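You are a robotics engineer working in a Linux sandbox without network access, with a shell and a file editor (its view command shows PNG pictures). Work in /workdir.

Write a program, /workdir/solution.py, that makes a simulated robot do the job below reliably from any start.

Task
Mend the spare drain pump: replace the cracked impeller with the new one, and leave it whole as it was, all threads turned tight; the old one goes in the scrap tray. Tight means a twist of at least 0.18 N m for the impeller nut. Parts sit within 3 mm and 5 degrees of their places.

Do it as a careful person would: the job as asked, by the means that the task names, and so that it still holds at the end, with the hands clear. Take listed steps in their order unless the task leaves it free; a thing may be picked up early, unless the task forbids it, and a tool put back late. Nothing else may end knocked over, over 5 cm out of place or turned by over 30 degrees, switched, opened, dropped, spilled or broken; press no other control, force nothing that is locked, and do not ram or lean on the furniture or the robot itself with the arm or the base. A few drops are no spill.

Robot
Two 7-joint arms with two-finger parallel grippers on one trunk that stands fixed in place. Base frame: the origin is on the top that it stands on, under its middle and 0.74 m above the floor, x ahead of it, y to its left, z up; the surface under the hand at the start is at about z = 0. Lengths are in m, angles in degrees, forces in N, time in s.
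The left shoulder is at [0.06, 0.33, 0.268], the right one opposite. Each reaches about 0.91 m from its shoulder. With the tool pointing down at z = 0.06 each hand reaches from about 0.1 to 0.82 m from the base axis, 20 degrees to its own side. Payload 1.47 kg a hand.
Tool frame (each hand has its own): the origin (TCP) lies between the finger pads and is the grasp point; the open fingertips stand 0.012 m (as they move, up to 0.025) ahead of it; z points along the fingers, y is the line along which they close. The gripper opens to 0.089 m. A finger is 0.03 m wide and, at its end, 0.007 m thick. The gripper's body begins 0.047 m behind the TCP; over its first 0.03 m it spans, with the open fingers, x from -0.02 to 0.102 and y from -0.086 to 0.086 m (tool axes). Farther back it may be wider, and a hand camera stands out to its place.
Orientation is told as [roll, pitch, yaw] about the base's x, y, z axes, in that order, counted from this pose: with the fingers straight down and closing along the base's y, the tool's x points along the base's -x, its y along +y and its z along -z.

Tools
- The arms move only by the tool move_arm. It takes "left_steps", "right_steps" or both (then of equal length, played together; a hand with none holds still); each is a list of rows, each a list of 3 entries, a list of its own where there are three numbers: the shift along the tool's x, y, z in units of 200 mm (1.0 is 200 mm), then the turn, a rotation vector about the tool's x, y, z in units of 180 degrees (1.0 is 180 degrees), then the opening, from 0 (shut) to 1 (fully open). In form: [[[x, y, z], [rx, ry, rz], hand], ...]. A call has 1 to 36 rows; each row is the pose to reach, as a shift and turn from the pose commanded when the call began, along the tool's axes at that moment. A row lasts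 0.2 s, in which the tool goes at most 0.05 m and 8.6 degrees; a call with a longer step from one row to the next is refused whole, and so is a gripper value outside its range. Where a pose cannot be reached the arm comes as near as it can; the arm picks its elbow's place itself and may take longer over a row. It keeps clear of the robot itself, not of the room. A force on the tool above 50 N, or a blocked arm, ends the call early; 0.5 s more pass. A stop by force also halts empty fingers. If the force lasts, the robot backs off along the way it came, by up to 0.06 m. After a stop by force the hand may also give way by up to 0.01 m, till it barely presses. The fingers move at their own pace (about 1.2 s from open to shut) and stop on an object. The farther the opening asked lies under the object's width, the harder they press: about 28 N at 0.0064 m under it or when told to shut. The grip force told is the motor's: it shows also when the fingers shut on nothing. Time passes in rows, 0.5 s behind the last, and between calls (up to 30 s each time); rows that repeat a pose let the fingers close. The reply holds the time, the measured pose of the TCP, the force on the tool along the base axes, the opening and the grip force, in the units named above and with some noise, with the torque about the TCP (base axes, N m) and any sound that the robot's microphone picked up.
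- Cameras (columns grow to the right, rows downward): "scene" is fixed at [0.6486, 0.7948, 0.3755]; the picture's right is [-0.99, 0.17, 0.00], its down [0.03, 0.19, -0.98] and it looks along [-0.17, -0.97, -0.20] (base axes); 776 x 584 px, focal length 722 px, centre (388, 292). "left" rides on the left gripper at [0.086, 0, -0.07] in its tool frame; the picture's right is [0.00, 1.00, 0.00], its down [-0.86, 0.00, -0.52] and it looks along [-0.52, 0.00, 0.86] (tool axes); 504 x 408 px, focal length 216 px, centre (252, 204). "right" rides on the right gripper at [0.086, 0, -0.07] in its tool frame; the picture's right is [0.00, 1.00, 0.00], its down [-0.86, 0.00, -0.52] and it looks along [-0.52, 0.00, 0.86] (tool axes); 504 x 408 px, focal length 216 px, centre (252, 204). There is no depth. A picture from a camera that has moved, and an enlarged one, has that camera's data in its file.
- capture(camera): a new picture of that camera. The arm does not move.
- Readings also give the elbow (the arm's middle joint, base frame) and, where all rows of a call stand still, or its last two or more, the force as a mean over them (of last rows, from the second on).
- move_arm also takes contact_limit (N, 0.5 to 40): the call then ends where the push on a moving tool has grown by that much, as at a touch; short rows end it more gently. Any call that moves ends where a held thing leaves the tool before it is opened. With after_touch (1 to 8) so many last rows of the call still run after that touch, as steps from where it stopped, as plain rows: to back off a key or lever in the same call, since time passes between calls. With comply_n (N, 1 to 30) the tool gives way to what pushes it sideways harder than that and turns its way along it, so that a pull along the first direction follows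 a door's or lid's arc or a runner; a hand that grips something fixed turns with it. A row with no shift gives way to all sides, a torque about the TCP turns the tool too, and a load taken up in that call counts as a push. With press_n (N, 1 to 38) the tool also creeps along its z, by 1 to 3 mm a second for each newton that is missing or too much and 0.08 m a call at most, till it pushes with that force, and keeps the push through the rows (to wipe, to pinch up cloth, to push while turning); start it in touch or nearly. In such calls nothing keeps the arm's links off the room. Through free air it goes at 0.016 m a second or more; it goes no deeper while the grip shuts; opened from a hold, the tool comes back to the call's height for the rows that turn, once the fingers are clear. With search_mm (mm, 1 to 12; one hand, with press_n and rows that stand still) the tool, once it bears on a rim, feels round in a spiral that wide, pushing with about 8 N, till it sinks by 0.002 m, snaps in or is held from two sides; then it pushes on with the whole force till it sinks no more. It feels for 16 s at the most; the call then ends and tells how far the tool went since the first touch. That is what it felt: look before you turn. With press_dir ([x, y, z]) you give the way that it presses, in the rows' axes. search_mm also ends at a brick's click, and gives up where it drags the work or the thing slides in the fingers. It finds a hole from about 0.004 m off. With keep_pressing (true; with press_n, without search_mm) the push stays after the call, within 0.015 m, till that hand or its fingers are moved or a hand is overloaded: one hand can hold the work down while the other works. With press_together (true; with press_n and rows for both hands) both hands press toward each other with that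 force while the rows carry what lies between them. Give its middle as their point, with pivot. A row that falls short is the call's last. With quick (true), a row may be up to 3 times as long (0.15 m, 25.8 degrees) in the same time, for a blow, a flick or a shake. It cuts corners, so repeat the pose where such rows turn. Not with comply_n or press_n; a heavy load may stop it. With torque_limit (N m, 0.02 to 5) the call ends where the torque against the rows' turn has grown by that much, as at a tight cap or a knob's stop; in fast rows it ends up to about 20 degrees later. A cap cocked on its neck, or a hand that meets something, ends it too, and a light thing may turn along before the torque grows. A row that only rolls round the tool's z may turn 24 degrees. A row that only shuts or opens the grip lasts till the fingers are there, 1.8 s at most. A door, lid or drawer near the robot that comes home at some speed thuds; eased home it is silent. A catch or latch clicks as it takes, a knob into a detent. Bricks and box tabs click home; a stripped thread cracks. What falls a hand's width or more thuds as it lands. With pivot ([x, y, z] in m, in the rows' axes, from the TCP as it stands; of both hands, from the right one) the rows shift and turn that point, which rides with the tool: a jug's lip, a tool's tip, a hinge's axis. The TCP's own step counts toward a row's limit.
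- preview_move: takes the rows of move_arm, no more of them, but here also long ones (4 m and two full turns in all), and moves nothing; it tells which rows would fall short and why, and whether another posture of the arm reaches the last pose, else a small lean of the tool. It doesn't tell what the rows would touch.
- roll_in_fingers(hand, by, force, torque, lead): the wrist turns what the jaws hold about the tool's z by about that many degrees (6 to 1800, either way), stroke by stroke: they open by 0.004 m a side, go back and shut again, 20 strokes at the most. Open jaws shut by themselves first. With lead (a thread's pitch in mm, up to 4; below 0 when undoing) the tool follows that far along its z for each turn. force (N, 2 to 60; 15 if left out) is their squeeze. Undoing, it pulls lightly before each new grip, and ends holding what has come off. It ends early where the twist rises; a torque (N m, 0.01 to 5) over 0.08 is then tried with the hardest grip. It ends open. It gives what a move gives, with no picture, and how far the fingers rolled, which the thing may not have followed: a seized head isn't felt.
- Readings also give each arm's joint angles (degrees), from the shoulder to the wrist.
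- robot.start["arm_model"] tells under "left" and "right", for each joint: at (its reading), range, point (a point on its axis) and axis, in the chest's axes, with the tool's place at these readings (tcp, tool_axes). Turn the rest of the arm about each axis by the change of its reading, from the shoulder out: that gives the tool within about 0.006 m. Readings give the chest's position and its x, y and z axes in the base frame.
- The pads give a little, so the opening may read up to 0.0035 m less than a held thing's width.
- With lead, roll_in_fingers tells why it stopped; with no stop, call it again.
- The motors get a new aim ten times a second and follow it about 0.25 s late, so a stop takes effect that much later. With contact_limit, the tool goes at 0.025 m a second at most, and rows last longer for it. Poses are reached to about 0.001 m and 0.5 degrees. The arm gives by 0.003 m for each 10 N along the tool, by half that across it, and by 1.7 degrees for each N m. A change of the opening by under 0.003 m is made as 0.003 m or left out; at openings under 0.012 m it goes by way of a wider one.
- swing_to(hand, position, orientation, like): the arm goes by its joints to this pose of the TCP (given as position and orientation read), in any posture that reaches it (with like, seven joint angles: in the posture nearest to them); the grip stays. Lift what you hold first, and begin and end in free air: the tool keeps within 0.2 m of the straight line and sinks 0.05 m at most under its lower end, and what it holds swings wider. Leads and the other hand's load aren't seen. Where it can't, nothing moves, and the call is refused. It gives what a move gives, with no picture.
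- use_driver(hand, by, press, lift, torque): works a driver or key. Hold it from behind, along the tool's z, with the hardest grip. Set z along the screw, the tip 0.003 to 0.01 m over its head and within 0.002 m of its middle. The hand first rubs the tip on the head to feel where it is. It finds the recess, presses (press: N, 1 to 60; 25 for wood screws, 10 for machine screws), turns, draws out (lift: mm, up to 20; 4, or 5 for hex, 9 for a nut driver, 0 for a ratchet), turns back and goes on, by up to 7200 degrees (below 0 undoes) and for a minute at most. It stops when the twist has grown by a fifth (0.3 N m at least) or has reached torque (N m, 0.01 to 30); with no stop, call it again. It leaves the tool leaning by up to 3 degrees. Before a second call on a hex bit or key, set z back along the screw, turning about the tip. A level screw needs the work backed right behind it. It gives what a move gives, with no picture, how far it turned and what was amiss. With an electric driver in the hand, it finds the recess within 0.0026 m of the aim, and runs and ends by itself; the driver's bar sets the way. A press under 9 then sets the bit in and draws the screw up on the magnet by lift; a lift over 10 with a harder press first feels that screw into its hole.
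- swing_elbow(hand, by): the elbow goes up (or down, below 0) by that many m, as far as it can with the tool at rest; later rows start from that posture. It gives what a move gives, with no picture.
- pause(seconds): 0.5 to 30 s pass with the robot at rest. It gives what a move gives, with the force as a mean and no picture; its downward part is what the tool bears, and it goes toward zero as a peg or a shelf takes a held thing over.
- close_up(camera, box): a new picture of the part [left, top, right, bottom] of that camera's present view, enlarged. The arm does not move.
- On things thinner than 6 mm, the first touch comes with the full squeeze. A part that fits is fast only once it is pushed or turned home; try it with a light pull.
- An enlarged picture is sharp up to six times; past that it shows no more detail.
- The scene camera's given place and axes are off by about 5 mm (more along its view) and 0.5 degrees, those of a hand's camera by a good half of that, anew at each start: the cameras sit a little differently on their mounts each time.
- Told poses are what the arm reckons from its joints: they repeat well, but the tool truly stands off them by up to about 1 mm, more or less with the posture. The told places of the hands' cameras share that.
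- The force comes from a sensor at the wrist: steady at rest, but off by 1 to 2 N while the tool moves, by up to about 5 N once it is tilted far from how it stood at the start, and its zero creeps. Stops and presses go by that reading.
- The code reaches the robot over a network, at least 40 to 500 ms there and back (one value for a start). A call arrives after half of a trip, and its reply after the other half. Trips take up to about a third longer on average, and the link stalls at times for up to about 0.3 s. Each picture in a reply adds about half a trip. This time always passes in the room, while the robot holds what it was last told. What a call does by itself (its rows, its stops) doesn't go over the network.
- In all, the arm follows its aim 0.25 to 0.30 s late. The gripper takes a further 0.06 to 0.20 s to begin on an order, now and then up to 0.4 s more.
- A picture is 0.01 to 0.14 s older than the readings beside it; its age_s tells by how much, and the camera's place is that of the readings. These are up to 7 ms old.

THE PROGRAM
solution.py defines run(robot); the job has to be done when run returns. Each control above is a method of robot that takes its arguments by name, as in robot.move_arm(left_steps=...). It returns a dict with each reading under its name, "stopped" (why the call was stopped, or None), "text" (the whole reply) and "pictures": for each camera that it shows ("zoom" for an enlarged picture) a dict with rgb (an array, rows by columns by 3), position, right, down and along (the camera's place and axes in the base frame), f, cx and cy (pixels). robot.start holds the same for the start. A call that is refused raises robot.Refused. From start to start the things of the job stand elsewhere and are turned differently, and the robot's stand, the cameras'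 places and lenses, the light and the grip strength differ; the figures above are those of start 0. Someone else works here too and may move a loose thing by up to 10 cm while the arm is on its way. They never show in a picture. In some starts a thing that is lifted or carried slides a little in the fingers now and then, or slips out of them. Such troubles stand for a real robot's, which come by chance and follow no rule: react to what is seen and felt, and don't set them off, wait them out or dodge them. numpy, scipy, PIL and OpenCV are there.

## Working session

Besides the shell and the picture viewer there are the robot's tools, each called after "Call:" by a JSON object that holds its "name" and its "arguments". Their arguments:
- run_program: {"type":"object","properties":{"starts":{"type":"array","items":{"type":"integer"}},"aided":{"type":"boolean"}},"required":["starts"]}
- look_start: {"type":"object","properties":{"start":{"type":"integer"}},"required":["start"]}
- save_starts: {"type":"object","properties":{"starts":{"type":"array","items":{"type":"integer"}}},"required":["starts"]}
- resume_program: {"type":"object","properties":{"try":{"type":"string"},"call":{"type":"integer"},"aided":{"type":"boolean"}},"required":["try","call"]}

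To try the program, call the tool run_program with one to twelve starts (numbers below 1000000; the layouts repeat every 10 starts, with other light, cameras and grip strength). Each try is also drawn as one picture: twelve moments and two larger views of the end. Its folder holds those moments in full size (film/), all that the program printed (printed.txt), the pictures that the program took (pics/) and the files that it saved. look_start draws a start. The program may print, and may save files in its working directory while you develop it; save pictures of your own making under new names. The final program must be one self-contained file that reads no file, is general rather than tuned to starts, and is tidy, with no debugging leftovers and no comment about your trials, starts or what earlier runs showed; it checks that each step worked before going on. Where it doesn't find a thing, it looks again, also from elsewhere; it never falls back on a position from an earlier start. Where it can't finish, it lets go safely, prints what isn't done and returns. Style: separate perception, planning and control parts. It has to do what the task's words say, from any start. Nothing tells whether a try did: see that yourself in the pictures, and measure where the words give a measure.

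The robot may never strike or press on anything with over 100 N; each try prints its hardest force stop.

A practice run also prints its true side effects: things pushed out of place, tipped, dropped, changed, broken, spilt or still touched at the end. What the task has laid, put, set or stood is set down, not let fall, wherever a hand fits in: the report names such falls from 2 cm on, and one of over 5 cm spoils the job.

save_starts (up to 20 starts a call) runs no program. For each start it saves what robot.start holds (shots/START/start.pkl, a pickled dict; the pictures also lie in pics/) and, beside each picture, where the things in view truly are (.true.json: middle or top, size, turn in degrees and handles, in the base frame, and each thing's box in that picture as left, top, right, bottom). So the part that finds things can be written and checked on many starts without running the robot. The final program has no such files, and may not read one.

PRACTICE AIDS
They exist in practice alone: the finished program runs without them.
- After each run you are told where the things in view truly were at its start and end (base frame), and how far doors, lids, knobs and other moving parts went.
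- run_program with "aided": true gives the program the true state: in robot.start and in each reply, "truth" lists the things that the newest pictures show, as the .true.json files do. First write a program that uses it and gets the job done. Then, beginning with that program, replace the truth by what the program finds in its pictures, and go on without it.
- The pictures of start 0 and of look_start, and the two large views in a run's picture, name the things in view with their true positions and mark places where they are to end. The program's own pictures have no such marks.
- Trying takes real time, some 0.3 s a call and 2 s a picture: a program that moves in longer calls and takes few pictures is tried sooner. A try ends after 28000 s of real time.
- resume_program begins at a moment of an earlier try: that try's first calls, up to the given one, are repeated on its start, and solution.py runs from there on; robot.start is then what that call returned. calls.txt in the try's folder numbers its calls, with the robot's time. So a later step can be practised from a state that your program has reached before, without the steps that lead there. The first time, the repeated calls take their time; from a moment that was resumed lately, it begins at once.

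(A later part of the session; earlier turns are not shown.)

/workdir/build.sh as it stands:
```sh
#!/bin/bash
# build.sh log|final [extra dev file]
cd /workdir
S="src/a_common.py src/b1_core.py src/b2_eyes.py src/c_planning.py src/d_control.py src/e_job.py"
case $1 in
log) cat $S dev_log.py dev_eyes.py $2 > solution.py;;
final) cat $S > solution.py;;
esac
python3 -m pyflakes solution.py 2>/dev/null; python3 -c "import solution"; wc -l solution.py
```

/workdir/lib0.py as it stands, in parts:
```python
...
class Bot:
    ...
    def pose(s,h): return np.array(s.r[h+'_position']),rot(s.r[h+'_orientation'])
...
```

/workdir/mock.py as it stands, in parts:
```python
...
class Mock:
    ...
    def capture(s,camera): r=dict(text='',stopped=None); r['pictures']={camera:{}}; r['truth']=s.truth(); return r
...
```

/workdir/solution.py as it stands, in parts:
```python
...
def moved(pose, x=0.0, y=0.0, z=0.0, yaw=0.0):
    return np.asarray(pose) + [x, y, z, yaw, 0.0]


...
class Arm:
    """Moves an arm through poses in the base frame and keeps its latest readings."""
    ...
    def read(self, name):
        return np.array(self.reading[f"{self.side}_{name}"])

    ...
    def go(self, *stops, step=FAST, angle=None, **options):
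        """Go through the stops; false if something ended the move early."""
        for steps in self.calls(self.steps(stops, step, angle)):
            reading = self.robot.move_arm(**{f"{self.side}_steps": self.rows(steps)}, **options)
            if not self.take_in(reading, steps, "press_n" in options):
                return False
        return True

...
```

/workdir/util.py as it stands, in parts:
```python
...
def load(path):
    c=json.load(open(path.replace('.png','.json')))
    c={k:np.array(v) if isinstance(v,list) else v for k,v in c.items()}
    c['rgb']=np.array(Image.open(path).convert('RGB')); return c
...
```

```bash
cd /workdir && cat > chk.py <<'EOF'
import glob, os, sys
from PIL import Image, ImageDraw
def sheet(run, starts, name, n=16):
    W,H=150,122
    im=Image.new("RGB",(W*8,H*2*len(starts)))
    d=ImageDraw.Draw(im)
    for r,s in enumerate(starts):
        fs=sorted(glob.glob(f"runs/{run}_start{s}/pics/*.png"))[-n:]
        for k,f in enumerate(fs):
            x,y=(k%8)*W,(2*r+k//8)*H
            im.paste(Image.open(f).convert("RGB").resize((W,H),Image.LANCZOS),(x,y))
            d.text((x+2,y+2),f"{s}:{os.path.basename(f)[:3]}",fill=(255,255,0))
    im.save(name)
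run=sys.argv[1]
starts=sorted(int(p.split('start')[1]) for p in glob.glob(f"runs/{run}_start*"))
for k in range(0,len(starts),4): sheet(run,starts[k:k+4],f"/tmp/c{run}_{k//4}.png")
EOF
python3 chk.py 060; ls /tmp/c060*
```

```text
/tmp/c060_0.png
/tmp/c060_1.png
/tmp/c060_2.png
```

View /tmp/c060_0.png

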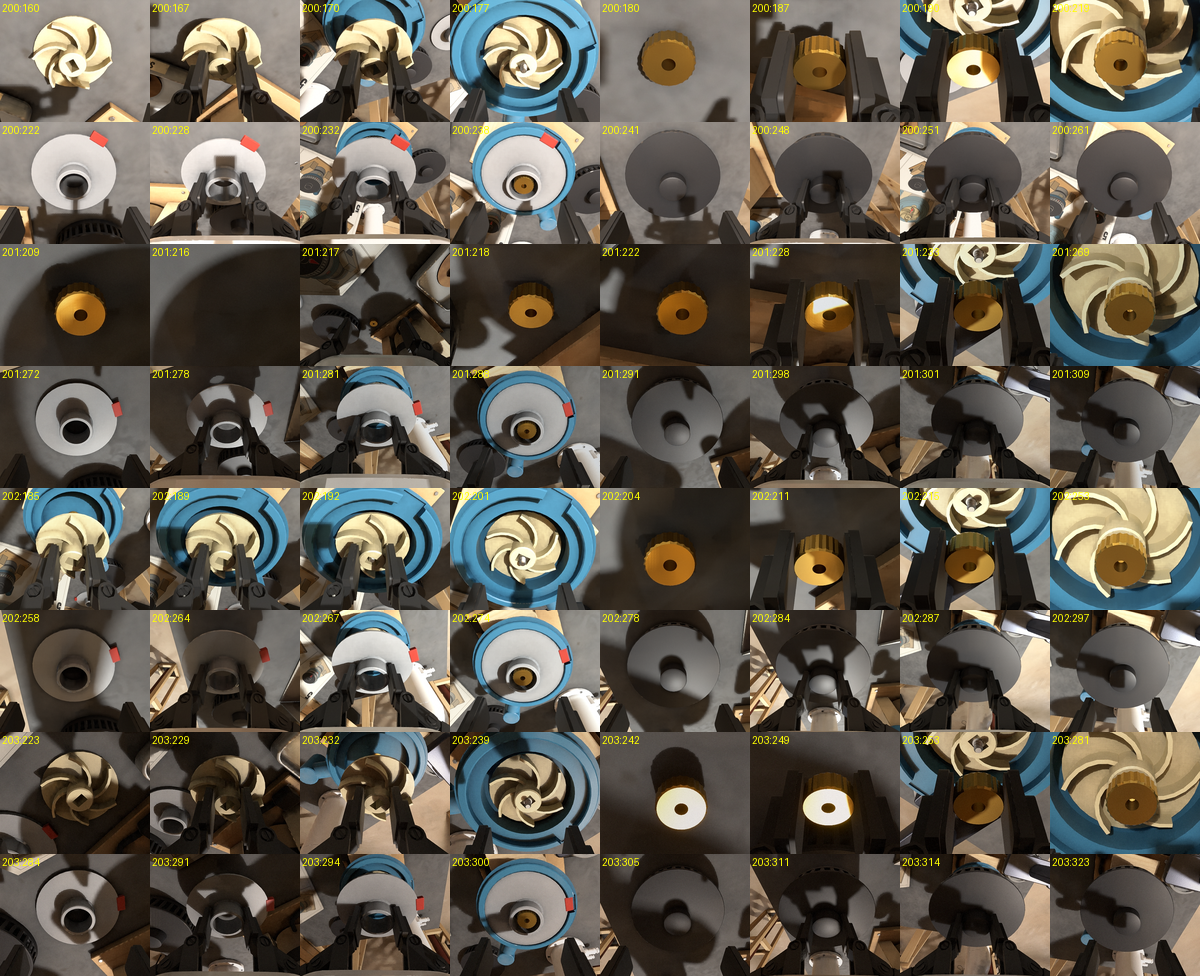

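```bash
cd /workdir && cat dev_eyes.py; for s in 166 177; do echo "#### $s"; awk '/=== fit_impeller/,/=== fit_nut/' runs/059_start$s/log.txt | cut -c1-260; done
```

```text
NAMES = {STRAINER: 'pump strainer', PLATE: 'inlet plate', NUT: 'impeller nut', OLD_IMPELLER: 'cracked impeller', NEW_IMPELLER: 'new impeller'}
_Eyes, _best_of, _SUP = Eyes, best_of, [0]


def best_of(votes, least):
    _SUP[0] = round(max([v[0] for v in votes] + [0]), 2)
    return _best_of(votes, least)


def _thing(part, view):
    return next((t for t in view.rec.get('truth') or [] if t['name'] == NAMES[part.upright]), None)


def _true(part, view):
    t = _thing(part, view)
    return t and (t['centre'], t['tilt'])


def _cmp(part, view, p):
    t = _thing(part, view)
    if t is None or p is None: return f'true {_true(part, view)}'
    c = np.array(t['centre']) - np.append(0.0045 * heading(t['yaw'] - 90.0) * (part is PLATE), 0)
    return f"err {np.round((p[:3] + stance(p)[:, 2] * part.height / 2 - c) * 1000, 1)} {wrap(p[3] - t['yaw'] + 90, part.period):.1f} tilt {t['tilt']}"


class Eyes(_Eyes):
    def view(s, picture, side, frame, opening):
        v = super().view(picture, side, frame, opening)
        v.rec = {k: x for k, x in picture.items() if k != 'rgb'}
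        v.rec.update(side=side, frame=frame, opening=opening, asked=[], mount=s.mounts[side].copy()); _VIEWS.append(v.rec)
        return v

    def survey(s, views):
        for v in views: v.rec['asked'].append(('survey',))
        ok = super().survey(views); b = s.bench
        print('      bench', ok, b.pump, b.tray, b.leaflet, b.places.get(NEW_IMPELLER))
        return ok

    def find_tray(s, view):
        view.rec['asked'].append(('tray',)); super().find_tray(view); print('      tray', s.bench.tray, _SUP)

    def sight_pump(s, part, views):
        for v in views: v.rec['asked'].append(('sight', part.name))
        super().sight_pump(part, views)
        print('      sight', s.bench.pump, s.mounts[views[0].side], _cmp(part, views[0], s.bench.places[part]))

    def suspects(s, part, view):
        view.rec['asked'].append(('locate', part.name, None)); view.rec['bench'] = _pickle.dumps({k: v for k, v in vars(s.bench).items() if k not in ('room', 'places')})
        r = super().suspects(part, view); print('      suspects', part.name, *r[:3], 'true', _true(part, view)); return r

    def measure(s, ways, view, guess):
        view.rec['asked'].append(('measure', ways[0].name, guess.copy(), len(ways))); view.rec['bench'] = _pickle.dumps({k: v for k, v in vars(s.bench).items() if k not in ('room', 'places')})
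        r = sup, (way, p) = super().measure(ways, view, guess); view.rec['result'] = (sup, way.name, p.copy())
        print('      measure', way.name, p, round(sup, 2), _cmp(way, view, p)); return r

    def in_hand(s, hold, view):
        view.rec['asked'].append(('in_hand', hold.part.name, hold.offset, hold.yaw, hold.lean))
        h = super().in_hand(hold, view)
        p = h and np.append(view.frame[0] + view.frame[1] @ h.offset, h.yaw + bearing(view.frame[1][:, 1]) - 90)
        print('      hold', *([h.offset, round(h.yaw, 1), round(h.lean, 1), 'change', h.offset - hold.offset, round(h.yaw - hold.yaw, 1)] if h else [None]), _SUP, _cmp(hold.part, view, p))
        return h
#### 166
=== fit_impeller call 133 t 244.2
135 250.3 l travel<_drop_travel<approach 10 p 0.0067 -0.1812 0.1011 o 0.1 -0.1 164.2 F 0.4 0.2 -0.2 Tz 0.0 w 0.0884 g 0.0 q 66 21 32 116 -15 47 90 ez 0.53 | 
      measure new impeller [ 0.0123 -0.1787 -0.     83.9229] 0.71 err [0.3 0.3 0. ] -0.1 tilt 0
138 252.7 l travel<_drop_travel<approach 4 p 0.0128 -0.1787 0.1009 o 0.1 -0.1 164.6 F 0.5 0.0 -0.3 Tz -0.01 w 0.0884 g 0.1 q 65 20 32 117 -14 46 90 ez 0.53 | 
      measure new impeller [ 0.012  -0.1787  0.     83.8476] 0.73 err [ 0.   0.3 -0. ] -0.2 tilt 0
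140 254.9 l grip<pick<take 3 p 0.0118 -0.179 0.065 o -0.1 0.3 164.6 F 0.3 0.0 -0.3 Tz -0.01 w 0.0484 g 0.0 q 67 24 30 118 -18 42 93 ez 0.52 | 
141 257.1 l grip<pick<take 7 contact=5 p 0.012 -0.178 0.0403 o -0.2 0.2 164.6 F 0.5 0.1 0.0 Tz 0.0 w 0.0484 g 0.1 q 68 27 28 118 -20 39 94 ez 0.51 | 
142 258.6 l grip<pick<take 1 p 0.0122 -0.1778 0.0404 o 0.1 0.0 164.6 F 0.3 0.3 -0.2 Tz -0.01 w 0.026 g 27.8 q 68 27 28 119 -20 39 94 ez 0.51 | 
143 260.1 l lift<pick<take 4 p 0.0125 -0.1788 0.0572 o 0.1 0.0 164.6 F 0.6 0.1 -0.6 Tz -0.01 w 0.026 g 27.3 q 67 25 30 118 -19 41 93 ez 0.51 | 
144 261.0 l lift<pick<take 1 p 0.0121 -0.1785 0.0807 o 0.1 0.0 164.6 F 0.5 0.1 -0.6 Tz -0.01 w 0.026 g 28.3 q 66 22 31 118 -16 44 92 ez 0.52 | 
      hold [0.0001 0.     0.0399] -81.2 0.0 change [ 0.0001 -0.     -0.0009] -0.4 [np.float64(0.65)] err [0.2 0.4 0.8] -0.6 tilt 0
147 265.5 l travel<_drop_travel<bring 16 p 0.1294 0.0793 0.2322 o 0.2 -0.4 81.1 F 0.6 0.0 -0.4 Tz -0.01 w 0.026 g 28.2 q 63 -44 10 152 7 72 -32 ez 0.51 | 
      hold [0.0005 0.     0.0399] -81.2 0.0 change [ 0.0004  0.     -0.    ] -0.0 [np.float64(0.65)] err [-0.8  0.1  0.3] -0.1 tilt 0
149 266.9 l bring<fit<fit_impeller 1 p 0.1295 0.0798 0.207 o -0.1 -0.1 81.2 F 0.4 0.1 -0.6 Tz 0.0 w 0.026 g 27.9 q 63 -44 10 156 8 67 -32 ez 0.52 | 
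150 273.3 l lower<goes_home<ease_in 31 contact=4 p 0.1295 0.0796 0.1682 o -0.1 0.0 81.2 F 0.5 0.2 -0.7 Tz -0.01 w 0.026 g 28.4 q 63 -41 11 161 8 60 -32 ez 0.52 | stopped in row 29 (left hand): the force on the tool changed by as much as was asked; the commande
151 274.8 l fit<fit_impeller<_attempt 4 press_n=8 p 0.1298 0.0789 0.1651 o -0.2 0.0 81.5 F -0.9 4.0 7.1 Tz 0.16 w 0.0252 g 28.3 q 63 -41 12 162 9 59 -31 ez 0.52 | 
152 275.8 l relax<release<leave_seated 1 p 0.1299 0.0791 0.1651 o 0.0 0.4 81.5 F 1.8 -1.2 2.0 Tz 0.26 w 0.0252 g 28.0 q 63 -41 11 162 9 58 -32 ez 0.52 | 
153 277.7 l release<leave_seated<fit 3 p 0.1292 0.08 0.2239 o 0.3 0.1 81.0 F 0.4 0.1 -0.2 Tz -0.01 w 0.048 g 0.1 q 62 -44 10 154 8 70 -32 ez 0.51 | 
      measure new impeller [  0.1294   0.0798   0.125  175.8927] 0.8 err [-0.6 -0.2  0. ] -0.1 tilt 0
=== fit_nut call 154 t 277.7
#### 177
=== fit_impeller call 131 t 246.9
133 254.4 l travel<_drop_travel<approach 18 p 0.0657 -0.1951 0.1012 o -0.3 0.2 -129.3 F 0.3 -0.4 0.0 Tz -0.01 w 0.0884 g 0.1 q 70 21 21 114 -10 48 147 ez 0.52 | 
      measure new impeller [ 0.0712 -0.1945  0.     77.7168] 0.79 err [ 0.2  0.5 -0. ] -0.3 tilt 0
136 262.5 l travel<_drop_travel<approach 32 p 0.0716 -0.1946 0.1007 o 0.1 -0.1 31.0 F 0.3 -0.5 0.0 Tz 0.0 w 0.0884 g 0.1 q 65 22 26 114 -12 48 -52 ez 0.52 | 
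      measure new impeller [ 0.0705 -0.1953 -0.     77.5346] 0.79 err [-0.5 -0.3  0. ] -0.5 tilt 0
138 264.9 l grip<pick<take 3 p 0.0707 -0.1947 0.0654 o 0.0 -0.1 31.1 F 0.0 -0.4 0.0 Tz -0.01 w 0.0484 g 0.0 q 66 25 25 115 -15 43 -50 ez 0.51 | 
139 267.0 l grip<pick<take 7 contact=5 p 0.0704 -0.1956 0.0407 o 0.0 -0.1 31.0 F -0.1 -0.2 -0.2 Tz -0.01 w 0.0484 g 0.0 q 66 28 23 115 -17 40 -48 ez 0.5 | 
140 268.5 l grip<pick<take 1 p 0.0705 -0.1956 0.0409 o 0.0 -0.1 31.0 F 0.0 -0.3 -0.1 Tz -0.01 w 0.0264 g 27.9 q 66 28 24 115 -17 40 -48 ez 0.5 | 
141 270.0 l lift<pick<take 4 p 0.0707 -0.1948 0.0573 o 0.0 -0.1 31.5 F -0.2 -0.8 -0.7 Tz -0.01 w 0.0264 g 28.1 q 66 26 24 115 -16 42 -48 ez 0.51 | 
142 270.9 l lift<pick<take 1 p 0.0704 -0.1954 0.0801 o 0.0 -0.1 31.6 F 0.2 -0.2 -0.6 Tz 0.0 w 0.0264 g 27.8 q 65 24 26 114 -14 45 -50 ez 0.52 | 
      hold [ 0.0002 -0.      0.0387] 45.2 0.0 change [ 0.0002 -0.     -0.0022] -1.1 [np.float64(0.63)] err [-0.8 -0.5  1.4] -1.2 tilt 0
145 275.9 l travel<_drop_travel<bring 18 p 0.1311 0.0806 0.2298 o 0.5 0.0 134.7 F 0.1 -0.6 -0.4 Tz -0.01 w 0.0264 g 28.4 q 49 -47 20 153 16 73 13 ez 0.5 | 
146 277.0 l raise_elbow<travel<_drop_travel 0 p 0.1311 0.0801 0.2299 o 0.4 0.0 134.5 F 0.0 -0.4 -0.4 Tz 0.0 w 0.0264 g 28.0 q 56 -46 15 153 11 72 17 ez 0.51 |  left hand out of reach, approached as far as the arm can: row 1
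      hold [0.0012 0.     0.0382] 48.5 0.0 change [ 0.001   0.     -0.0005] 3.3 [np.float64(0.6)] err [ 1.8 -1.   2.7] 2.0 tilt 0
148 278.3 l bring<fit<fit_impeller 1 p 0.1294 0.081 0.2048 o -0.1 0.1 131.5 F 0.1 -0.5 -0.6 Tz 0.0 w 0.0264 g 27.7 q 57 -45 16 156 12 68 15 ez 0.51 | 
149 283.9 l lower<goes_home<ease_in 31 contact=4 p 0.1302 0.08 0.1714 o -0.1 0.1 131.6 F 0.7 -1.7 -1.1 Tz 0.0 w 0.0264 g 27.6 q 57 -42 17 161 13 61 15 ez 0.52 | stopped in row 25 (left hand): the force on the tool changed by as much as was asked; the commanded
      hold [ 0.0009 -0.      0.0395] 45.6 0.0 change [-0.0003 -0.      0.0013] -2.9 [np.float64(0.65)] err [ 0.9 -0.7  1.9] 0.2 tilt 2
151 289.4 l wiggle<ease_in<fit 22 press_n=6 torque_=0.15 p 0.1304 0.0794 0.1661 o 0.2 0.3 131.1 F 0.0 -1.3 5.5 Tz -0.02 w 0.0264 g 28.1 q 57 -42 17 162 13 60 14 ez 0.52 | 
152 290.9 l lower<goes_home<ease_in 5 contact=4 p 0.13 0.0797 0.1662 o -0.3 -0.2 131.6 F 1.1 -0.8 0.5 Tz 0.0 w 0.0264 g 28.2 q 57 -42 18 161 13 60 15 ez 0.52 | stopped in row 4 (left hand): the force on the tool changed by as much as was asked; the commanded p
153 292.4 l fit<fit_impeller<_attempt 4 press_n=8 p 0.1301 0.0793 0.166 o -0.1 0.0 131.6 F -1.2 0.7 8.2 Tz 0.0 w 0.0264 g 28.3 q 57 -42 18 161 13 60 15 ez 0.52 | 
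154 293.2 l relax<release<leave_seated 1 p 0.1301 0.0801 0.166 o -0.2 -0.1 131.7 F 3.1 -2.4 1.6 Tz 0.01 w 0.0264 g 27.6 q 57 -42 18 161 13 60 15 ez 0.52 | 
155 294.1 l relax<release<leave_seated 1 p 0.1301 0.0801 0.166 o -0.2 -0.1 131.7 F 2.3 -2.4 1.8 Tz 0.0 w 0.0264 g 27.5 q 57 -42 18 161 13 60 15 ez 0.52 | 
156 295.8 l release<leave_seated<fit 3 p 0.13 0.0816 0.2256 o -0.1 -0.2 131.7 F -0.2 -0.5 -0.1 Tz -0.01 w 0.048 g 0.0 q 56 -46 15 153 11 72 15 ez 0.51 | 
      measure new impeller [  0.1306   0.0799   0.125  115.7851] 0.73 err [ 0.6 -0.1  0. ] -60.2 tilt 0
=== fit_nut call 157 t 295.8
```

```bash
cd /workdir && sed -n 150,215p runs/060_start203/calls.txt | tr '\n' ';'; echo; cat runs/060_start203/pics/239_zoom.json | head -40
```

```text
150 237.5 s preview_move;151 237.7 s preview_move;152 237.8 s preview_move;153 237.9 s preview_move;154 243.1 s move_arm;155 243.2 s close_up;156 244.2 s preview_move;157 244.3 s preview_move;158 244.4 s preview_move;159 245.0 s preview_move;160 245.6 s preview_move;161 246.1 s preview_move;162 246.2 s preview_move;163 246.3 s preview_move;164 246.3 s preview_move;165 246.4 s preview_move;166 246.5 s preview_move;167 246.6 s preview_move;168 247.2 s preview_move;169 247.3 s preview_move;170 247.3 s preview_move;171 247.9 s preview_move;172 248.5 s preview_move;173 249.0 s preview_move;174 249.1 s preview_move;175 250.3 s move_arm;176 250.4 s close_up;177 252.7 s move_arm;178 254.7 s move_arm;179 256.1 s move_arm;180 257.5 s move_arm;181 258.3 s move_arm;182 258.4 s close_up;183 260.6 s preview_move;184 263.9 s move_arm;185 264.0 s close_up;186 265.1 s move_arm;187 267.0 s move_arm;188 268.6 s move_arm;189 268.9 s preview_move;190 274.6 s move_arm;191 274.6 s close_up;192 277.1 s move_arm;193 279.1 s move_arm;194 280.5 s move_arm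;195 281.9 s move_arm;196 282.7 s move_arm;197 282.8 s close_up;198 283.0 s preview_move;199 285.4 s move_arm;200 285.4 s close_up;201 286.4 s move_arm;202 293.1 s move_arm;203 294.5 s move_arm;204 295.3 s move_arm;205 296.9 s move_arm;206 297.0 s close_up;207 297.8 s preview_move;208 302.5 s move_arm;209 302.5 s close_up;210 305.1 s move_arm;211 306.9 s move_arm;212 308.3 s move_arm;213 309.9 s move_arm;214 310.7 s move_arm;215 310.8 s close_up;
{"position": [0.1921, 0.0193, 0.2964], "right": [-0.7019, -0.7123, 0.0015], "down": [-0.611, 0.6033, 0.5125], "along": [-0.3659, 0.3588, -0.8587], "f": 595.3, "cx": 250.6, "cy": 228.8, "age_s": 0.018}
```

```bash
cd /workdir && sed -n 150,156p runs/059_start166/calls.txt; cat > dev_play.py <<'EOF'


def run(robot):
    arm = Arm(robot, "left")
    def truth(tag):
        r = robot.capture(camera="left")
        t = [t for t in r["truth"] if t["name"] == "new impeller"]
        print(tag, arm.read("orientation"), arm.read("ft_torque"), arm.width, t)
    truth("start")
    top = arm.pose.copy()
    low = moved(top, z=-0.058)
    for sign in (1, -1, 1, -1):
        arm.go(0.048, low, step=0.01)
        arm.go(0.0)
        truth("gripped")
        for k in range(6):
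            arm.go(moved(arm.pose, yaw=2.0 * sign), angle=1.0)
            truth(f"turn {sign} {k}")
        arm.go(0.048, moved(arm.pose, z=0.058))
        truth("released")
        arm.go(top)
EOF
cat src/*.py dev_play.py > solution.py; python3 -c "import solution"
```

```text
150 273.3 s move_arm
151 274.8 s move_arm
152 275.8 s move_arm
153 277.7 s move_arm
154 277.9 s close_up
155 278.9 s preview_move
156 284.4 s move_arm
```

Call:
{"name": "resume_program", "arguments": {"try": "059_start166", "call": 154, "aided": true}}

```text
start 166: the program ran to its end; ended at 345 s after 73 calls; force stops 0; side effects: none; picture: runs/061_start166/film.png
truly, at the start (base frame, m): new impeller middle [0.012, -0.179, 0.012], turned 174.0 degrees; pump strainer middle [0.13, 0.08, 0.168], turned -90.0 degrees; scrap tray inside top [0.178, -0.15, 0.004], turned -123.0 degrees; drain pump leaflet middle [0.436, -0.176, 0.133], turned -99.0 degrees; scrap tray middle [0.178, -0.15, 0.014], turned -123.0 degrees
truly, at the end (base frame, m): new impeller middle [0.13, 0.08, 0.137], turned 86.0 degrees; inlet plate middle [0.378, 0.326, 0.013], turned 24.0 degrees; impeller nut middle [0.27, 0.015, 0.008], turned -12.0 degrees; pump strainer middle [0.33, 0.165, 0.024], turned -47.0 degrees; cracked impeller middle [0.179, -0.151, 0.016], turned -60.0 degrees; scrap tray inside top [0.178, -0.15, 0.004], turned -123.0 degrees; scrap tray middle [0.178, -0.15, 0.014], turned -123.0 degrees; drain pump leaflet middle [0.436, -0.176, 0.133], turned -99.0 degrees
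  0.2 86.8] [-0.02  0.02  0.  ] 0.0248 [{'name': 'new impeller', 'centre': [0.13, 0.08, 0.137], 'size': [0.08, 0.08, 0.024], 'yaw': 89.0, 'tilt': 0, 'foot_top_z': [0.125, 0.149]}]
turn 1 3 [ 0.  0. 89.] [-0.09 -0.04 -0.03] 0.0248 [{'name': 'new impeller', 'centre': [0.13, 0.08, 0.137], 'size': [0.08, 0.08, 0.024], 'yaw': 91.0, 'tilt': 0, 'foot_top_z': [0.125, 0.15]}]
turn 1 4 [-0.3  0.2 90.6] [-0.07 -0.01 -0.02] 0.0248 [{'name': 'new impeller', 'centre': [0.13, 0.08, 0.138], 'size': [0.08, 0.08, 0.024], 'yaw': 93.0, 'tilt': 0, 'foot_top_z': [0.125, 0.15]}]
turn 1 5 [-0.2  0.1 92.6] [-0.04  0.05 -0.11] 0.0248 [{'name': 'new impeller', 'centre': [0.13, 0.08, 0.138], 'size': [0.08, 0.08, 0.024], 'yaw': 94.0, 'tilt': 0, 'foot_top_z': [0.125, 0.15]}]
released [ 0.   0.  93.1] [ 0.    0.04 -0.01] 0.0484 [{'name': 'new impeller', 'centre': [0.13, 0.08, 0.137], 'size': [0.08, 0.08, 0.024], 'yaw': 93.0, 'tilt': 0, 'foot_top_z': [0.125, 0.149]}]
gripped [-0.1  0.  80.9] [-0.05  0.01 -0.01] 0.026 [{'name': 'new impeller', 'centre': [0.13, 0.08, 0.137], 'size': [0.08, 0.08, 0.024], 'yaw': 91.0, 'tilt': 0, 'foot_top_z': [0.125, 0.149]}]
turn -1 0 [-0.1  0.  79.2] [ 0.    0.07 -0.01] 0.026 [{'name': 'new impeller', 'centre': [0.13, 0.081, 0.137], 'size': [0.08, 0.08, 0.024], 'yaw': 90.0, 'tilt': 0, 'foot_top_z': [0.125, 0.149]}]
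turn -1 1 [ 0.1  0.2 77.1] [ 0.01 -0.05  0.02] 0.026 [{'name': 'new impeller', 'centre': [0.13, 0.08, 0.137], 'size': [0.08, 0.08, 0.024], 'yaw': 87.0, 'tilt': 0, 'foot_top_z': [0.125, 0.149]}]
turn -1 2 [ 0.   0.2 75.4] [-0.06 -0.03  0.16] 0.026 [{'name': 'new impeller', 'centre': [0.13, 0.08, 0.137], 'size': [0.08, 0.08, 0.024], 'yaw': 86.0, 'tilt': 0, 'foot_top_z': [0.125, 0.15]}]
turn -1 3 [-0.1  0.2 74.3] [-0.01 -0.04  0.49] 0.0264 [{'name': 'new impeller', 'centre': [0.13, 0.08, 0.137], 'size': [0.08, 0.08, 0.024], 'yaw': 86.0, 'tilt': 1, 'foot_top_z': [0.125, 0.15]}]
turn -1 4 [ 0.1  0.2 71.8] [ 0.   -0.08  0.47] 0.0268 [{'name': 'new impeller', 'centre': [0.13, 0.08, 0.137], 'size': [0.08, 0.08, 0.024], 'yaw': 86.0, 'tilt': 0, 'foot_top_z': [0.125, 0.15]}]
turn -1 5 [ 0.   0.  69.9] [-0.01  0.    0.47] 0.0268 [{'name': 'new impeller', 'centre': [0.13, 0.08, 0.137], 'size': [0.08, 0.08, 0.024], 'yaw': 86.0, 'tilt': 0, 'foot_top_z': [0.125, 0.15]}]
released [ 0.   0.1 68.9] [-0.03  0.07 -0.01] 0.0484 [{'name': 'new impeller', 'centre': [0.13, 0.08, 0.137], 'size': [0.08, 0.08, 0.024], 'yaw': 86.0, 'tilt': 0, 'foot_top_z': [0.125, 0.149]}]
```

```bash
cd /workdir && ./build.sh final && md5sum solution.py && head -c 2500 mock.py; echo ......; head -c 1800 margins.py; echo ......; cat kin.py; for f in t4[0-9].py t50.py; do echo "## $f"; head -c 400 $f; echo; done
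```

```text
1902 solution.py
2bed4ccfdc6de04857a3c371ecb30020  solution.py
import sys, numpy as np, time, os
from scipy.spatial.transform import Rotation as R
import util, solution as S
class Refused(Exception): pass
class Mock:
    Refused=Refused
    def __init__(s,n):
        st=util.start(n); th=util.truth(n); s.th=th; s.t=0
        s.p={h:np.array(st[h+'_position']) for h in('left','right')}
        s.R={h:R.from_euler('xyz',st[h+'_orientation'],degrees=True).as_matrix()@S.FINGERS_DOWN for h in s.p}
        s.w={h:0.0887 for h in s.p}; s.held=None; s.F=np.zeros(3); s.Tz=0; s.turns=6.3
        c=th['pump strainer']['centre']; y=th['pump strainer']['yaw']-90; s.c=np.array(c[:2])
        s.parts={p:np.array([c[0],c[1],p.seat,y]) for p in (S.STRAINER,S.PLATE,S.NUT,S.OLD_IMPELLER)}
        t=th['new impeller']; s.parts[S.NEW_IMPELLER]=np.array([*t['centre'][:2],0,t['yaw']-90])
        s.start=s.reply(); s.start['truth']=s.truth()
    def truth(s):
        out=[s.th[k] for k in ('scrap tray inside','drain pump leaflet')]
        for p,v in s.parts.items():
            c=v[:3]+[0,0,p.height/2]
            if p is S.PLATE: c[:2]+=0.0045*S.heading(v[3])
            out.append(dict(name=S.NAMES[p],centre=[round(float(a),3) for a in c],yaw=round(S.wrap(v[3]+90)),tilt=0,foot_top_z=[]))
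        return out
    def reply(s,stopped=None):
        r=dict(time_s=round(s.t,1),stopped=stopped,text='heard: snap' if getattr(s,'snap',0) else '',pictures={})
        for h in s.p:
            r[h+'_position']=[round(float(a),4) for a in s.p[h]]; r[h+'_orientation']=[round(float(a),1) for a in R.from_matrix(s.R[h]@S.FINGERS_DOWN).as_euler('xyz',degrees=True)]
            r[h+'_wrist_force']=list(s.F); r[h+'_ft_torque']=[0,0,s.Tz]; r[h+'_opening']=s.w[h]; r[h+'_joint angles']=[0,0,0,0,0,0,-140]; r[h+'_elbow']=[0,0,0]
        return r
    def move_arm(s,**kw):
        s.snap=kw.get('press_n',0)>25
        s.F=np.zeros(3); s.Tz=0; s.t+=0.8
        for h in s.p:
            rows=kw.get(h+'_steps')
            if not rows: continue
            assert len(rows)<=36
            p0,R0=s.p[h].copy(),s.R[h].copy()
            last=p0.copy()
            for sh,rv,g in rows:
                p=p0+R0@np.array(sh)*0.2; Rn=R0@R.from_rotvec(np.array(rv)*np.pi).as_matrix()
                d=R.from_matrix(s.R[h].T@Rn).as_rotvec(degrees=True); dp=np.linalg.norm(p-last); last=p.copy()
                roll=dp<1e-4 and np.hypot(*d[:2])<0.2
                if dp>0.05 or np.linalg.norm(d)>(24 if roll else 8.6): raise Refused(f'step {dp} {d}')
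                s.t+=0.2
       ......
import glob,re,sys
for f in sorted(sum([glob.glob(f'runs/{p}*/log.txt') for p in sys.argv[1:]],[])):
    L=open(f).read().split('\n'); step=''; tz=[]; imp=[]; old=[]; holds=[]; pump=None; snap=False; last=None; w=0
    for l in L:
        if l.startswith('==='): step=l.split()[1]
        if 'sight [' in l: pump=float(l.split('[')[1].split(']')[0].split()[3])
        if 'tighten_nut' in l: tz.append(float(re.search(r'Tz (\S+)',l)[1]))
        if step=='fit_impeller' and 'measure new' in l: imp.append(float(l.split('[')[1].split(']')[0].split()[3]))
        if step=='scrap_impeller' and 'measure cr' in l: old.append(float(l.split('[')[1].split(']')[0].split()[3]))
        if step=='fit_impeller' and 'hold [' in l: holds.append(l.split('change')[1].split(']')[1].split()[0] if 'change' in l else '?')
        if step=='fit_impeller' and ('wiggle' in l or 'feel_round' in l): w+=1
        if 'heard' in l and 'snap' in l: snap=True
    wr=lambda a:round((a-pump+90)%180-90,1)
    print(f[5:17],'pump',round(pump,1),'old',wr(old[0]) if old else None,'new',wr(imp[-1]) if imp else None,'holdchg',holds,'wig',w,'Tz',tz[-4:],'snap',snap)
......
import numpy as np, util
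from scipy.spatial.transform import Rotation as Rot
from scipy.optimize import least_squares
d=util.start(3); FD=np.diag([-1.,1,-1])
def fk(h,q):
    m=d['arm_model'][h]; P=np.array(m['point'])+d['chest position'];A=np.array(m['axis']);at=np.array(m['at'])
    R=np.eye(3);t=np.zeros(3);pts=[]
    for i in range(7):
        pts.append(R@P[i]+t)
        r=Rot.from_rotvec(A[i]/np.linalg.norm(A[i])*np.radians(q[i]-at[i])).as_matrix()
        t=R@(P[i]-r@P[i])+t; R=R@r
    return R@(np.array(m['tcp'])+d['chest position'])+t, R@np.array(m['tool_axes']).T, np.array(pts)
if __name__=='__main__':
  for tgt in [(0.40,-0.58,0.40),(0.35,-0.62,0.40),(0.42,-0.55,0.42),(0.3,-0.68,0.4)]:
    for j1 in (85,100):
        def res(x):
            p,R,_=fk('right',[j1,*x,-100]); return np.r_[p-tgt,R[:2,2]*0.3]
        r=least_squares(res,[-40,-60,105,-30,100])
        q=[j1,*r.x,-100]; p,R,pts=fk('right',q)
        print(tgt,np.round(q),round(r.cost,6),'elbow',pts[3],Rot.from_matrix(R@FD).as_euler('xyz',degrees=True))
## t40.py
from pv import *
ims=[];lab=[]
for run in ('033_start54','033_start50'):
    V=data.views(run, lambda a:a[0] in('locate','measure') and 'new' in a[1])
    got=[]
    for v in V:
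        t=thing(v,'new impeller')
        if not t or t['tilt']<60: continue
        vw=mk(v,v['mount']); p=np.array(t['centre'])*[1,1,0]+[0,0,.04]; px=vw.project(p); r=0.07/vw.pixel_size(p)
        h,w=vw.rgb.shape[:2]
  
## t41.py
import pickle,glob,numpy as np,os
for d in sorted(glob.glob('runs/0[123]*')):
    f=d+'/views.pkl'
    if not os.path.exists(f) or os.path.getsize(f)<3000: continue
    try: V=pickle.load(open(f,'rb'))
    except Exception as e: continue
    last={};out=[]
    for v in V:
        for t in v.get('truth') or []:
            n=t['name']
            if n in('drain pump leaflet','scrap tray') or n not 
## t42.py
from pv import *
import pickle,sys
exec(open('src/c_planning.py').read())
def load(run):
    f=f'/tmp/b_{run}.pkl'
    if os.path.exists(f): 
        b=Bench(); d=pickle.load(open(f,'rb')); b.pump,b.tray,b.leaflet,b.room=d; return b
    V=data.views(run,lambda a:a[0]=='survey'); b=Bench(); Eyes(b).survey([mk(v) for v in V]); b.places={}
    pickle.dump((b.pump,b.tray,b.leaflet,b.room),open(f,'wb')
## t43.py
from t42 import *
import time
for k in range(int(sys.argv[1]),81,2):
    run=f'034_start{k}'; b=load(run)
    imp=np.array([float(x) for x in open(f'runs/{run}/log.txt').read().split('bench True')[1].split('\n')[0].split('[')[-1].strip(' ]').split()])
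    side=min(SHOULDERS,key=lambda s:np.linalg.norm(SHOULDERS[s]-b.pump[:2])); P=Planner(b,side); b.places={NEW_IMPELLER:imp}
    out=[]
    for part
## t44.py
from t42 import *
import time
for k in range(int(sys.argv[1]),81,2):
    run=f'034_start{k}'; b=load(run)
    imp=np.array([float(x) for x in open(f'runs/{run}/log.txt').read().split('bench True')[1].split('\n')[0].split('[')[-1].strip(' ]').split()])
    side=min(SHOULDERS,key=lambda s:np.linalg.norm(SHOULDERS[s]-b.pump[:2])); P=Planner(b,side); b.places={NEW_IMPELLER:imp}
    for part in (STRAIN
## t45.py
from pv import *
import pickle
V=[v for v in data.views('035_start75') if 209<=v['n']<=330]
W=[v for v in V if v['asked'] and (v['asked'][0][0]=='locate')][:12]
true=np.array([0.2475,0.335,0,0]); ims=[]
for v in W:
    vw=mk(v,v['mount']); b=Bench(**pickle.loads(v['bench'])); E=Eyes(b); E.hide_furniture(vw,-0.03)
    o=OUTLINES[STRAINER]; s,p=o.vote([vw],np.append(true,[0,0]),np.append(ROUGH,[5.,5
## t46.py
from pv import *
import pickle,sys,glob,warnings; warnings.simplefilter('ignore')
out=[]
runs=[d for d in sorted(glob.glob('runs/02[2-9]*')+glob.glob('runs/03*')) if os.path.exists(d+'/views.pkl') and os.path.getsize(d+'/views.pkl')>3000][int(sys.argv[1])::2]
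for d in runs:
    try: V=pickle.load(open(d+'/views.pkl','rb'))
    except Exception: continue
    files=sorted((f for f in glob.glob(d+'/p
## t47.py
import pickle,numpy as np
from PIL import Image; import cv2
D=pickle.load(open('/tmp/col0.pkl','rb'))+pickle.load(open('/tmp/col1.pkl','rb'))
np.set_printoptions(precision=2,suppress=True,linewidth=160)
col={'strainer':(255,255,255),'inlet plate':(100,160,255),'impeller nut':(255,220,0),'cracked impeller':(255,80,40),'new impeller':(100,255,100)}
im=np.zeros((600,1200,3),np.uint8)
for n in col:
  
## t48.py
from t42 import *
b=Bench(np.array([0.1301,0.0807,0,179.87]),np.array([0.1894,-0.1495,0,167.9]),np.array([0.424,-0.007,0,186.]))
b.places={STRAINER:np.array([.331,.315,0,0]),PLATE:np.array([.514,.314,0,0]),NUT:np.array([.255,0,0,0]),OLD_IMPELLER:np.array([.186,-.149,.004,0])}
P=Planner(b,'left')
p=np.array([-0.0021,-0.1636,0,50.1]); b.places[NEW_IMPELLER]=p
print(np.array(P.grasps(NEW_IMPELLER,p)[
## t49.py
# whole-sequence planner Monte Carlo: is there a grasp, and a way on with the load?
from t42 import *
import time,collections
rng=np.random.default_rng(int(sys.argv[1])); C=collections.Counter()
def carry(P,b,part,p,at,tag):
    b.places[part]=p; G=P.grasps(part,p)
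    if not G: print(tag,'NOGRASP',p[:2].round(3)); C['nograsp']+=1; return
    g=next((g for g in G[:12] if next(P.routes(at,backed(g,
## t50.py
from kin import *
import solution as S, itertools
np.set_printoptions(precision=3,suppress=True,linewidth=200)
h='left'
def dev(a,b):
    P=np.array([fk(h,a+(b-a)*s)[0] for s in np.linspace(0,1,13)])
    u=P[-1]-P[0]; t=np.clip((P-P[0])@u/(u@u+1e-9),0,1)
    return np.linalg.norm(P-P[0]-t[:,None]*u,axis=1).max(), min(P[0,2],P[-1,2])-P[:,2].min(), P[:,0].max(), P[:,2].min()
READY=np.array([0,-24,0,
```

```bash
cd /workdir && cat t49.py; cat pv.py | head -40; ls /tmp/b_*.pkl 2>/dev/null; python3 - <<'EOF'
import pickle
b=pickle.load(open('benches.pkl','rb')); print(type(b), len(b))
try:
    for k in list(b)[:3]: print(k, type(b[k]) if isinstance(b,dict) else '')
except Exception as e: print(e)
EOF
ls runs | awk -F_ '{print $1}' | uniq -c | tail -40; nproc
```

```text
# whole-sequence planner Monte Carlo: is there a grasp, and a way on with the load?
from t42 import *
import time,collections
rng=np.random.default_rng(int(sys.argv[1])); C=collections.Counter()
def carry(P,b,part,p,at,tag):
    b.places[part]=p; G=P.grasps(part,p)
    if not G: print(tag,'NOGRASP',p[:2].round(3)); C['nograsp']+=1; return
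    g=next((g for g in G[:12] if next(P.routes(at,backed(g,HOVER),FULL_OPENING),None)),None)
    if g is None: print(tag,'NOWAYTO',p[:2].round(3)); C['nowayto']+=1; return
    q=p+[*rng.normal(0,.0015,2),0,0]; g=g+P.grasp(part,q,*g[3:])-P.grasp(part,p,*g[3:])
    h=Hold.of(part,q,g); del b.places[part]; s=backed(moved(g,z=.016),.024)
    if h.is_square():
        goals=[backed(P.eased(h.pose_for(b.seat(part)+[0,0,.042,0]),part.period if part is not NUT else 10),.025)]
    else: goals=[backed(x,HOVER) for x in P.spots(h,q)]
    w=next((w for goal in goals for w in P.routes(s,goal,part.width,h)),None)
    if w is None: print(tag,'NOWAYON',p[:2].round(3),g[3:].round(),len(goals)); C['nowayon']+=1
    else: C['aside' if len(w)>4 else 'ok']+=1
for k in range(int(sys.argv[1]),91,2):
    run=f'036_start{k}'; b=load(run)
    imp=np.array([float(x) for x in open(f'runs/{run}/log.txt').read().split('bench True')[1].split('\n')[0].split('[')[-1].strip(' ]').split()])
    side=min(SHOULDERS,key=lambda s:np.linalg.norm(SHOULDERS[s]-b.pump[:2])); P=Planner(b,side); b.places={NEW_IMPELLER:imp}
    for part in (STRAINER,PLATE,NUT):
        seat=b.seat(part); h=Hold.of(part,seat,P.grasp(part,seat,P.easy_yaw(seat))); b.places[part]=h.place_at(P.spots(h,seat)[0])
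    b.places[OLD_IMPELLER]=b.tray+[0,0,.004,0]
    at=np.array([*b.tray[:2],.105,P.easy_yaw(b.tray),0])
    for part in (NEW_IMPELLER,NUT,PLATE,STRAINER):
      home=b.places.pop(part)
      for n in range(30 if part is NEW_IMPELLER else 10):
        p=home+[*(rng.uniform(0,.1) if n>5 else rng.uniform(0,.008))*heading(rng.uniform(0,360)),0,rng.uniform(0,360)]
        if min((s[:,:3]@(p[:3]+UP*.01)-s[:,3]).max() for s in P.solids())<part.radius+.002: continue
        carry(P,b,part,p,at,f'{k} {part.name}'); b.places.pop(part,None)
      b.places[part]=b.seat(part); at=np.array([*b.pump[:2],.25,P.easy_yaw(b.pump),0])
    print(k,dict(C),flush=True)
import numpy as np, cv2, data
from PIL import Image
exec(open('/workdir/src/a_common.py').read()); exec(open('/workdir/src/b1_core.py').read())
import os
if os.path.exists('/workdir/src/b2_eyes.py'): exec(open('/workdir/src/b2_eyes.py').read())
np.set_printoptions(precision=4,suppress=True,linewidth=170)
PARTS={p.name:p for p in (STRAINER,PLATE,NUT,OLD_IMPELLER,NEW_IMPELLER)}
NAMES = {STRAINER: 'pump strainer', PLATE: 'inlet plate', NUT: 'impeller nut', OLD_IMPELLER: 'cracked impeller', NEW_IMPELLER: 'new impeller'}
def thing(v,name):
    return next((t for t in v['truth'] or [] if t['name']==name),None)
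def true_place(v,part):
    t=thing(v,NAMES[part])
    if t is None: return None
    p=np.array([*t['centre'][:2], sum(t['foot_top_z'])/2-part.height/2, t['yaw']-90.0])
    if part is PLATE: p[:2]-=0.0045*heading(p[3])
    return p
def mk(v,mount=np.zeros(6)): return View(v,v['side'],v['frame'],v['opening'],mount)
def draw(view,items=(),gain=1.0,mask=True):
    im=np.clip(255*(view.rgb/255)**0.7*gain,0,255).astype(np.uint8).copy()
    if mask:
        cs,_=cv2.findContours((view.clear<0.5).astype(np.uint8),cv2.RETR_LIST,cv2.CHAIN_APPROX_NONE); cv2.drawContours(im,cs,-1,(255,0,255),1)
    for o,p,col in items:
        px=view.project(o.at(p)[0])[o.unhidden(p,view)]
        for u,w in px: cv2.circle(im,(int(round(u*16)),int(round(w*16))),18,col,-1,cv2.LINE_AA,4)
    return im
def grid(ims,out='/workdir/pics/s1.png',cols=4,scale=1.0,labels=None):
    ims=[cv2.resize(i,None,fx=scale,fy=scale,interpolation=cv2.INTER_AREA) for i in ims]
    h=max(i.shape[0] for i in ims); w=max(i.shape[1] for i in ims)
    S=np.zeros((h*((len(ims)+cols-1)//cols),w*cols,3),np.uint8)
    for k,i in enumerate(ims):
        if labels: cv2.putText(i,labels[k],(3,13),0,0.42,(255,255,0),1,cv2.LINE_AA)
        S[k//cols*h:k//cols*h+i.shape[0],k%cols*w:k%cols*w+i.shape[1]]=i
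    Image.fromarray(S).save(out)
/tmp/b_034_start71.pkl
/tmp/b_034_start72.pkl
/tmp/b_034_start73.pkl
/tmp/b_034_start74.pkl
/tmp/b_034_start75.pkl
/tmp/b_034_start76.pkl
/tmp/b_034_start77.pkl
/tmp/b_034_start78.pkl
/tmp/b_034_start79.pkl
/tmp/b_034_start80.pkl
/tmp/b_036_start81.pkl
/tmp/b_036_start82.pkl
/tmp/b_036_start83.pkl
/tmp/b_036_start84.pkl
/tmp/b_036_start85.pkl
/tmp/b_036_start86.pkl
/tmp/b_036_start87.pkl
/tmp/b_036_start88.pkl
/tmp/b_036_start89.pkl
/tmp/b_036_start90.pkl
<class 'dict'> 10
1 <class 'dict'>
2 <class 'dict'>
3 <class 'dict'>
      2 022
     12 023
      2 024
     10 025
      2 026
     12 027
      2 028
      4 029
      4 030
      4 031
      2 032
      4 033
     10 034
      1 035
     10 036
     12 037
     12 038
     12 039
      4 040
     12 041
      1 042
      1 043
      1 044
      1 045
      1 046
      1 047
      1 048
      1 049
      1 050
     12 051
      1 052
      1 053
      1 054
      1 055
      1 056
      4 057
      1 058
     12 059
     12 060
      1 061
2
```

```bash
cd /workdir && grep -n -A14 '^!! drop' runs/059_start161/log.txt | cut -c1-230 | head -40; echo; grep -n -A14 '^!! drop' runs/059_start167/log.txt | cut -c1-230 | head -40; grep bench runs/059_start16[17]/log.txt
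```

```text
153:!! drop impeller nut d 0.21 z 0.22
154-179 317.9 l travel<_drop_travel<bring 14 p 0.1588 0.1008 0.2187 o 0.0 0.0 -138.6 F 0.3 -0.4 0.4 Tz 0.02 w 0.0563 g 0.1 q 33 -52 27 155 22 75 86 ez 0.49 | 
155-180 319.5 l check_grip<travel<_drop_travel 2 p 0.1599 0.1005 0.2584 o 0.1 -0.1 -138.0 F 0.1 -0.5 0.2 Tz 0.0 w 0.0887 g 0.1 q 33 -52 24 149 19 81 87 ez 0.49 | 
156-Trouble: the impeller nut slipped from the fingers.
157-      suspects impeller nut [0.256 0.156 0.003 0.   ] [ 0.148 -0.5    0.003  0.   ] [ 0.244 -0.404  0.003  0.   ] true ([0.254, 0.157, 0.008], 180)
158-      measure upturned nut [  0.2553   0.1563   0.     355.7734] 0.65 err [ 1.3 -0.7 -0.5] -83.2 tilt 180
159-184 328.6 l regain_posture<travel<_drop_travel 11 p 0.4397 0.3297 0.3009 o 0.0 0.0 -71.9 F 0.1 -0.3 0.3 Tz 0.01 w 0.0887 g 0.1 q -4 -19 3 124 1 75 107 ez 0.56 | 
160-185 331.5 l swing<unwind<regain_posture 0 p 0.4397 0.3296 0.4204 o 0.3 -0.1 180.0 F 0.1 -0.3 0.4 Tz 0.01 w 0.0887 g 0.1 q 3 -16 -2 102 0 94 1 ez 0.56 | 
161-Trouble: no fitting pose is in reach.
162-      suspects impeller nut [0.256 0.156 0.003 0.   ] [0.1622 0.0395 0.149  0.    ] [0.1702 0.0475 0.155  0.    ] true ([0.254, 0.157, 0.008], 180)
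163-      measure upturned nut [  0.2544   0.1575   0.     355.7733] 0.72 err [ 0.4  0.5 -0.5] -83.2 tilt 180
164-189 339.1 l regain_posture<travel<_drop_travel 7 p 0.4409 0.331 0.3001 o -0.4 0.0 -179.9 F 0.2 -0.2 0.3 Tz 0.01 w 0.0887 g 0.0 q 0 -19 0 124 0 75 0 ez 0.56 | 
165-190 340.4 l swing<unwind<regain_posture 0 p 0.4398 0.3301 0.4205 o -0.1 0.0 -180.0 F 0.3 -0.2 0.4 Tz 0.01 w 0.0887 g 0.1 q 0 -16 0 102 0 94 0 ez 0.56 | 
166-Trouble: no fitting pose is in reach.
167-      suspects impeller nut [0.256 0.156 0.003 0.   ] [0.2022 0.0715 0.149  0.    ] [0.1662 0.0475 0.155  0.    ] true ([0.254, 0.157, 0.008], 180)

85:!! drop impeller nut d 0.15 z 0.23
86-105 204.5 l travel<_drop_travel<set_down 12 p 0.4449 0.1831 0.2309 o 0.2 -0.1 168.4 F 0.2 -0.1 0.2 Tz 0.0 w 0.0563 g 0.1 q 15 -11 6 128 2 63 8 ez 0.57 |  heard: thud
87-106 206.6 l check_grip<travel<_drop_travel 2 p 0.4441 0.1836 0.2714 o 0.2 0.0 168.4 F 0.1 -0.1 -0.1 Tz -0.01 w 0.0885 g 0.0 q 14 -13 6 123 2 70 8 ez 0.57 | 
88-Trouble: the impeller nut slipped from the fingers.
89-      suspects impeller nut [ 0.38  -0.008  0.003  0.   ] [0.088 0.168 0.003 0.   ] [ 0.076 -0.216  0.003  0.   ] true ([0.374, -0.014, 0.011], 180)
90-      measure upturned nut [  0.3725  -0.0165   0.     243.0046] 0.73 err [-1.5 -2.5 -3.5] -115.0 tilt 180
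91-110 212.8 l regain_posture<travel<_drop_travel 5 p 0.4397 0.3302 0.3 o -0.1 0.0 -170.8 F 0.5 -0.3 0.4 Tz 0.0 w 0.0885 g 0.0 q 4 -19 -4 124 -1 75 10 ez 0.56 | 
92-111 214.0 l swing<unwind<regain_posture 0 p 0.4397 0.3299 0.4204 o 0.0 -0.1 -179.7 F -0.2 -0.2 0.3 Tz 0.0 w 0.0885 g 0.1 q 0 -16 0 102 0 94 0 ez 0.56 | 
93-Trouble: no fitting pose is in reach.
94-      suspects impeller nut [ 0.376 -0.008  0.003  0.   ] [0.1297 0.0327 0.149  0.    ] [ 0.628 -0.052  0.003  0.   ] true ([0.374, -0.014, 0.011], 180)
95-      measure upturned nut [  0.3726  -0.017    0.     242.9974] 0.79 err [-1.4 -3.  -3.5] -115.0 tilt 180
96-115 220.6 l regain_posture<travel<_drop_travel 7 p 0.4406 0.3298 0.2996 o 0.0 -0.2 -179.7 F -0.1 0.1 0.1 Tz 0.0 w 0.0885 g 0.0 q 0 -19 0 124 0 75 0 ez 0.56 | 
97-116 221.8 l swing<unwind<regain_posture 0 p 0.4398 0.3302 0.4203 o 0.0 -0.1 -179.8 F 0.0 0.2 0.1 Tz -0.01 w 0.0885 g 0.1 q 0 -16 0 102 0 94 0 ez 0.56 | 
98-Trouble: no fitting pose is in reach.
99-      suspects impeller nut [ 0.376 -0.012  0.003  0.   ] [0.1377 0.0367 0.149  0.    ] [0.1497 0.0407 0.155  0.    ] true ([0.374, -0.014, 0.011], 180)
runs/059_start161/log.txt:      bench True [  0.1303   0.08     0.     180.3821] [ 0.2275 -0.12    0.      7.5   ] [  0.452  -0.119   0.    171.   ] [ 0.0478 -0.1232  0.     39.8987]
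runs/059_start167/log.txt:      bench True [  0.1292   0.0778   0.     181.0415] [ 0.2025 -0.1825  0.      2.5   ] [  0.431  -0.147   0.    192.   ] [ 0.071  -0.1933  0.      9.5372]
```

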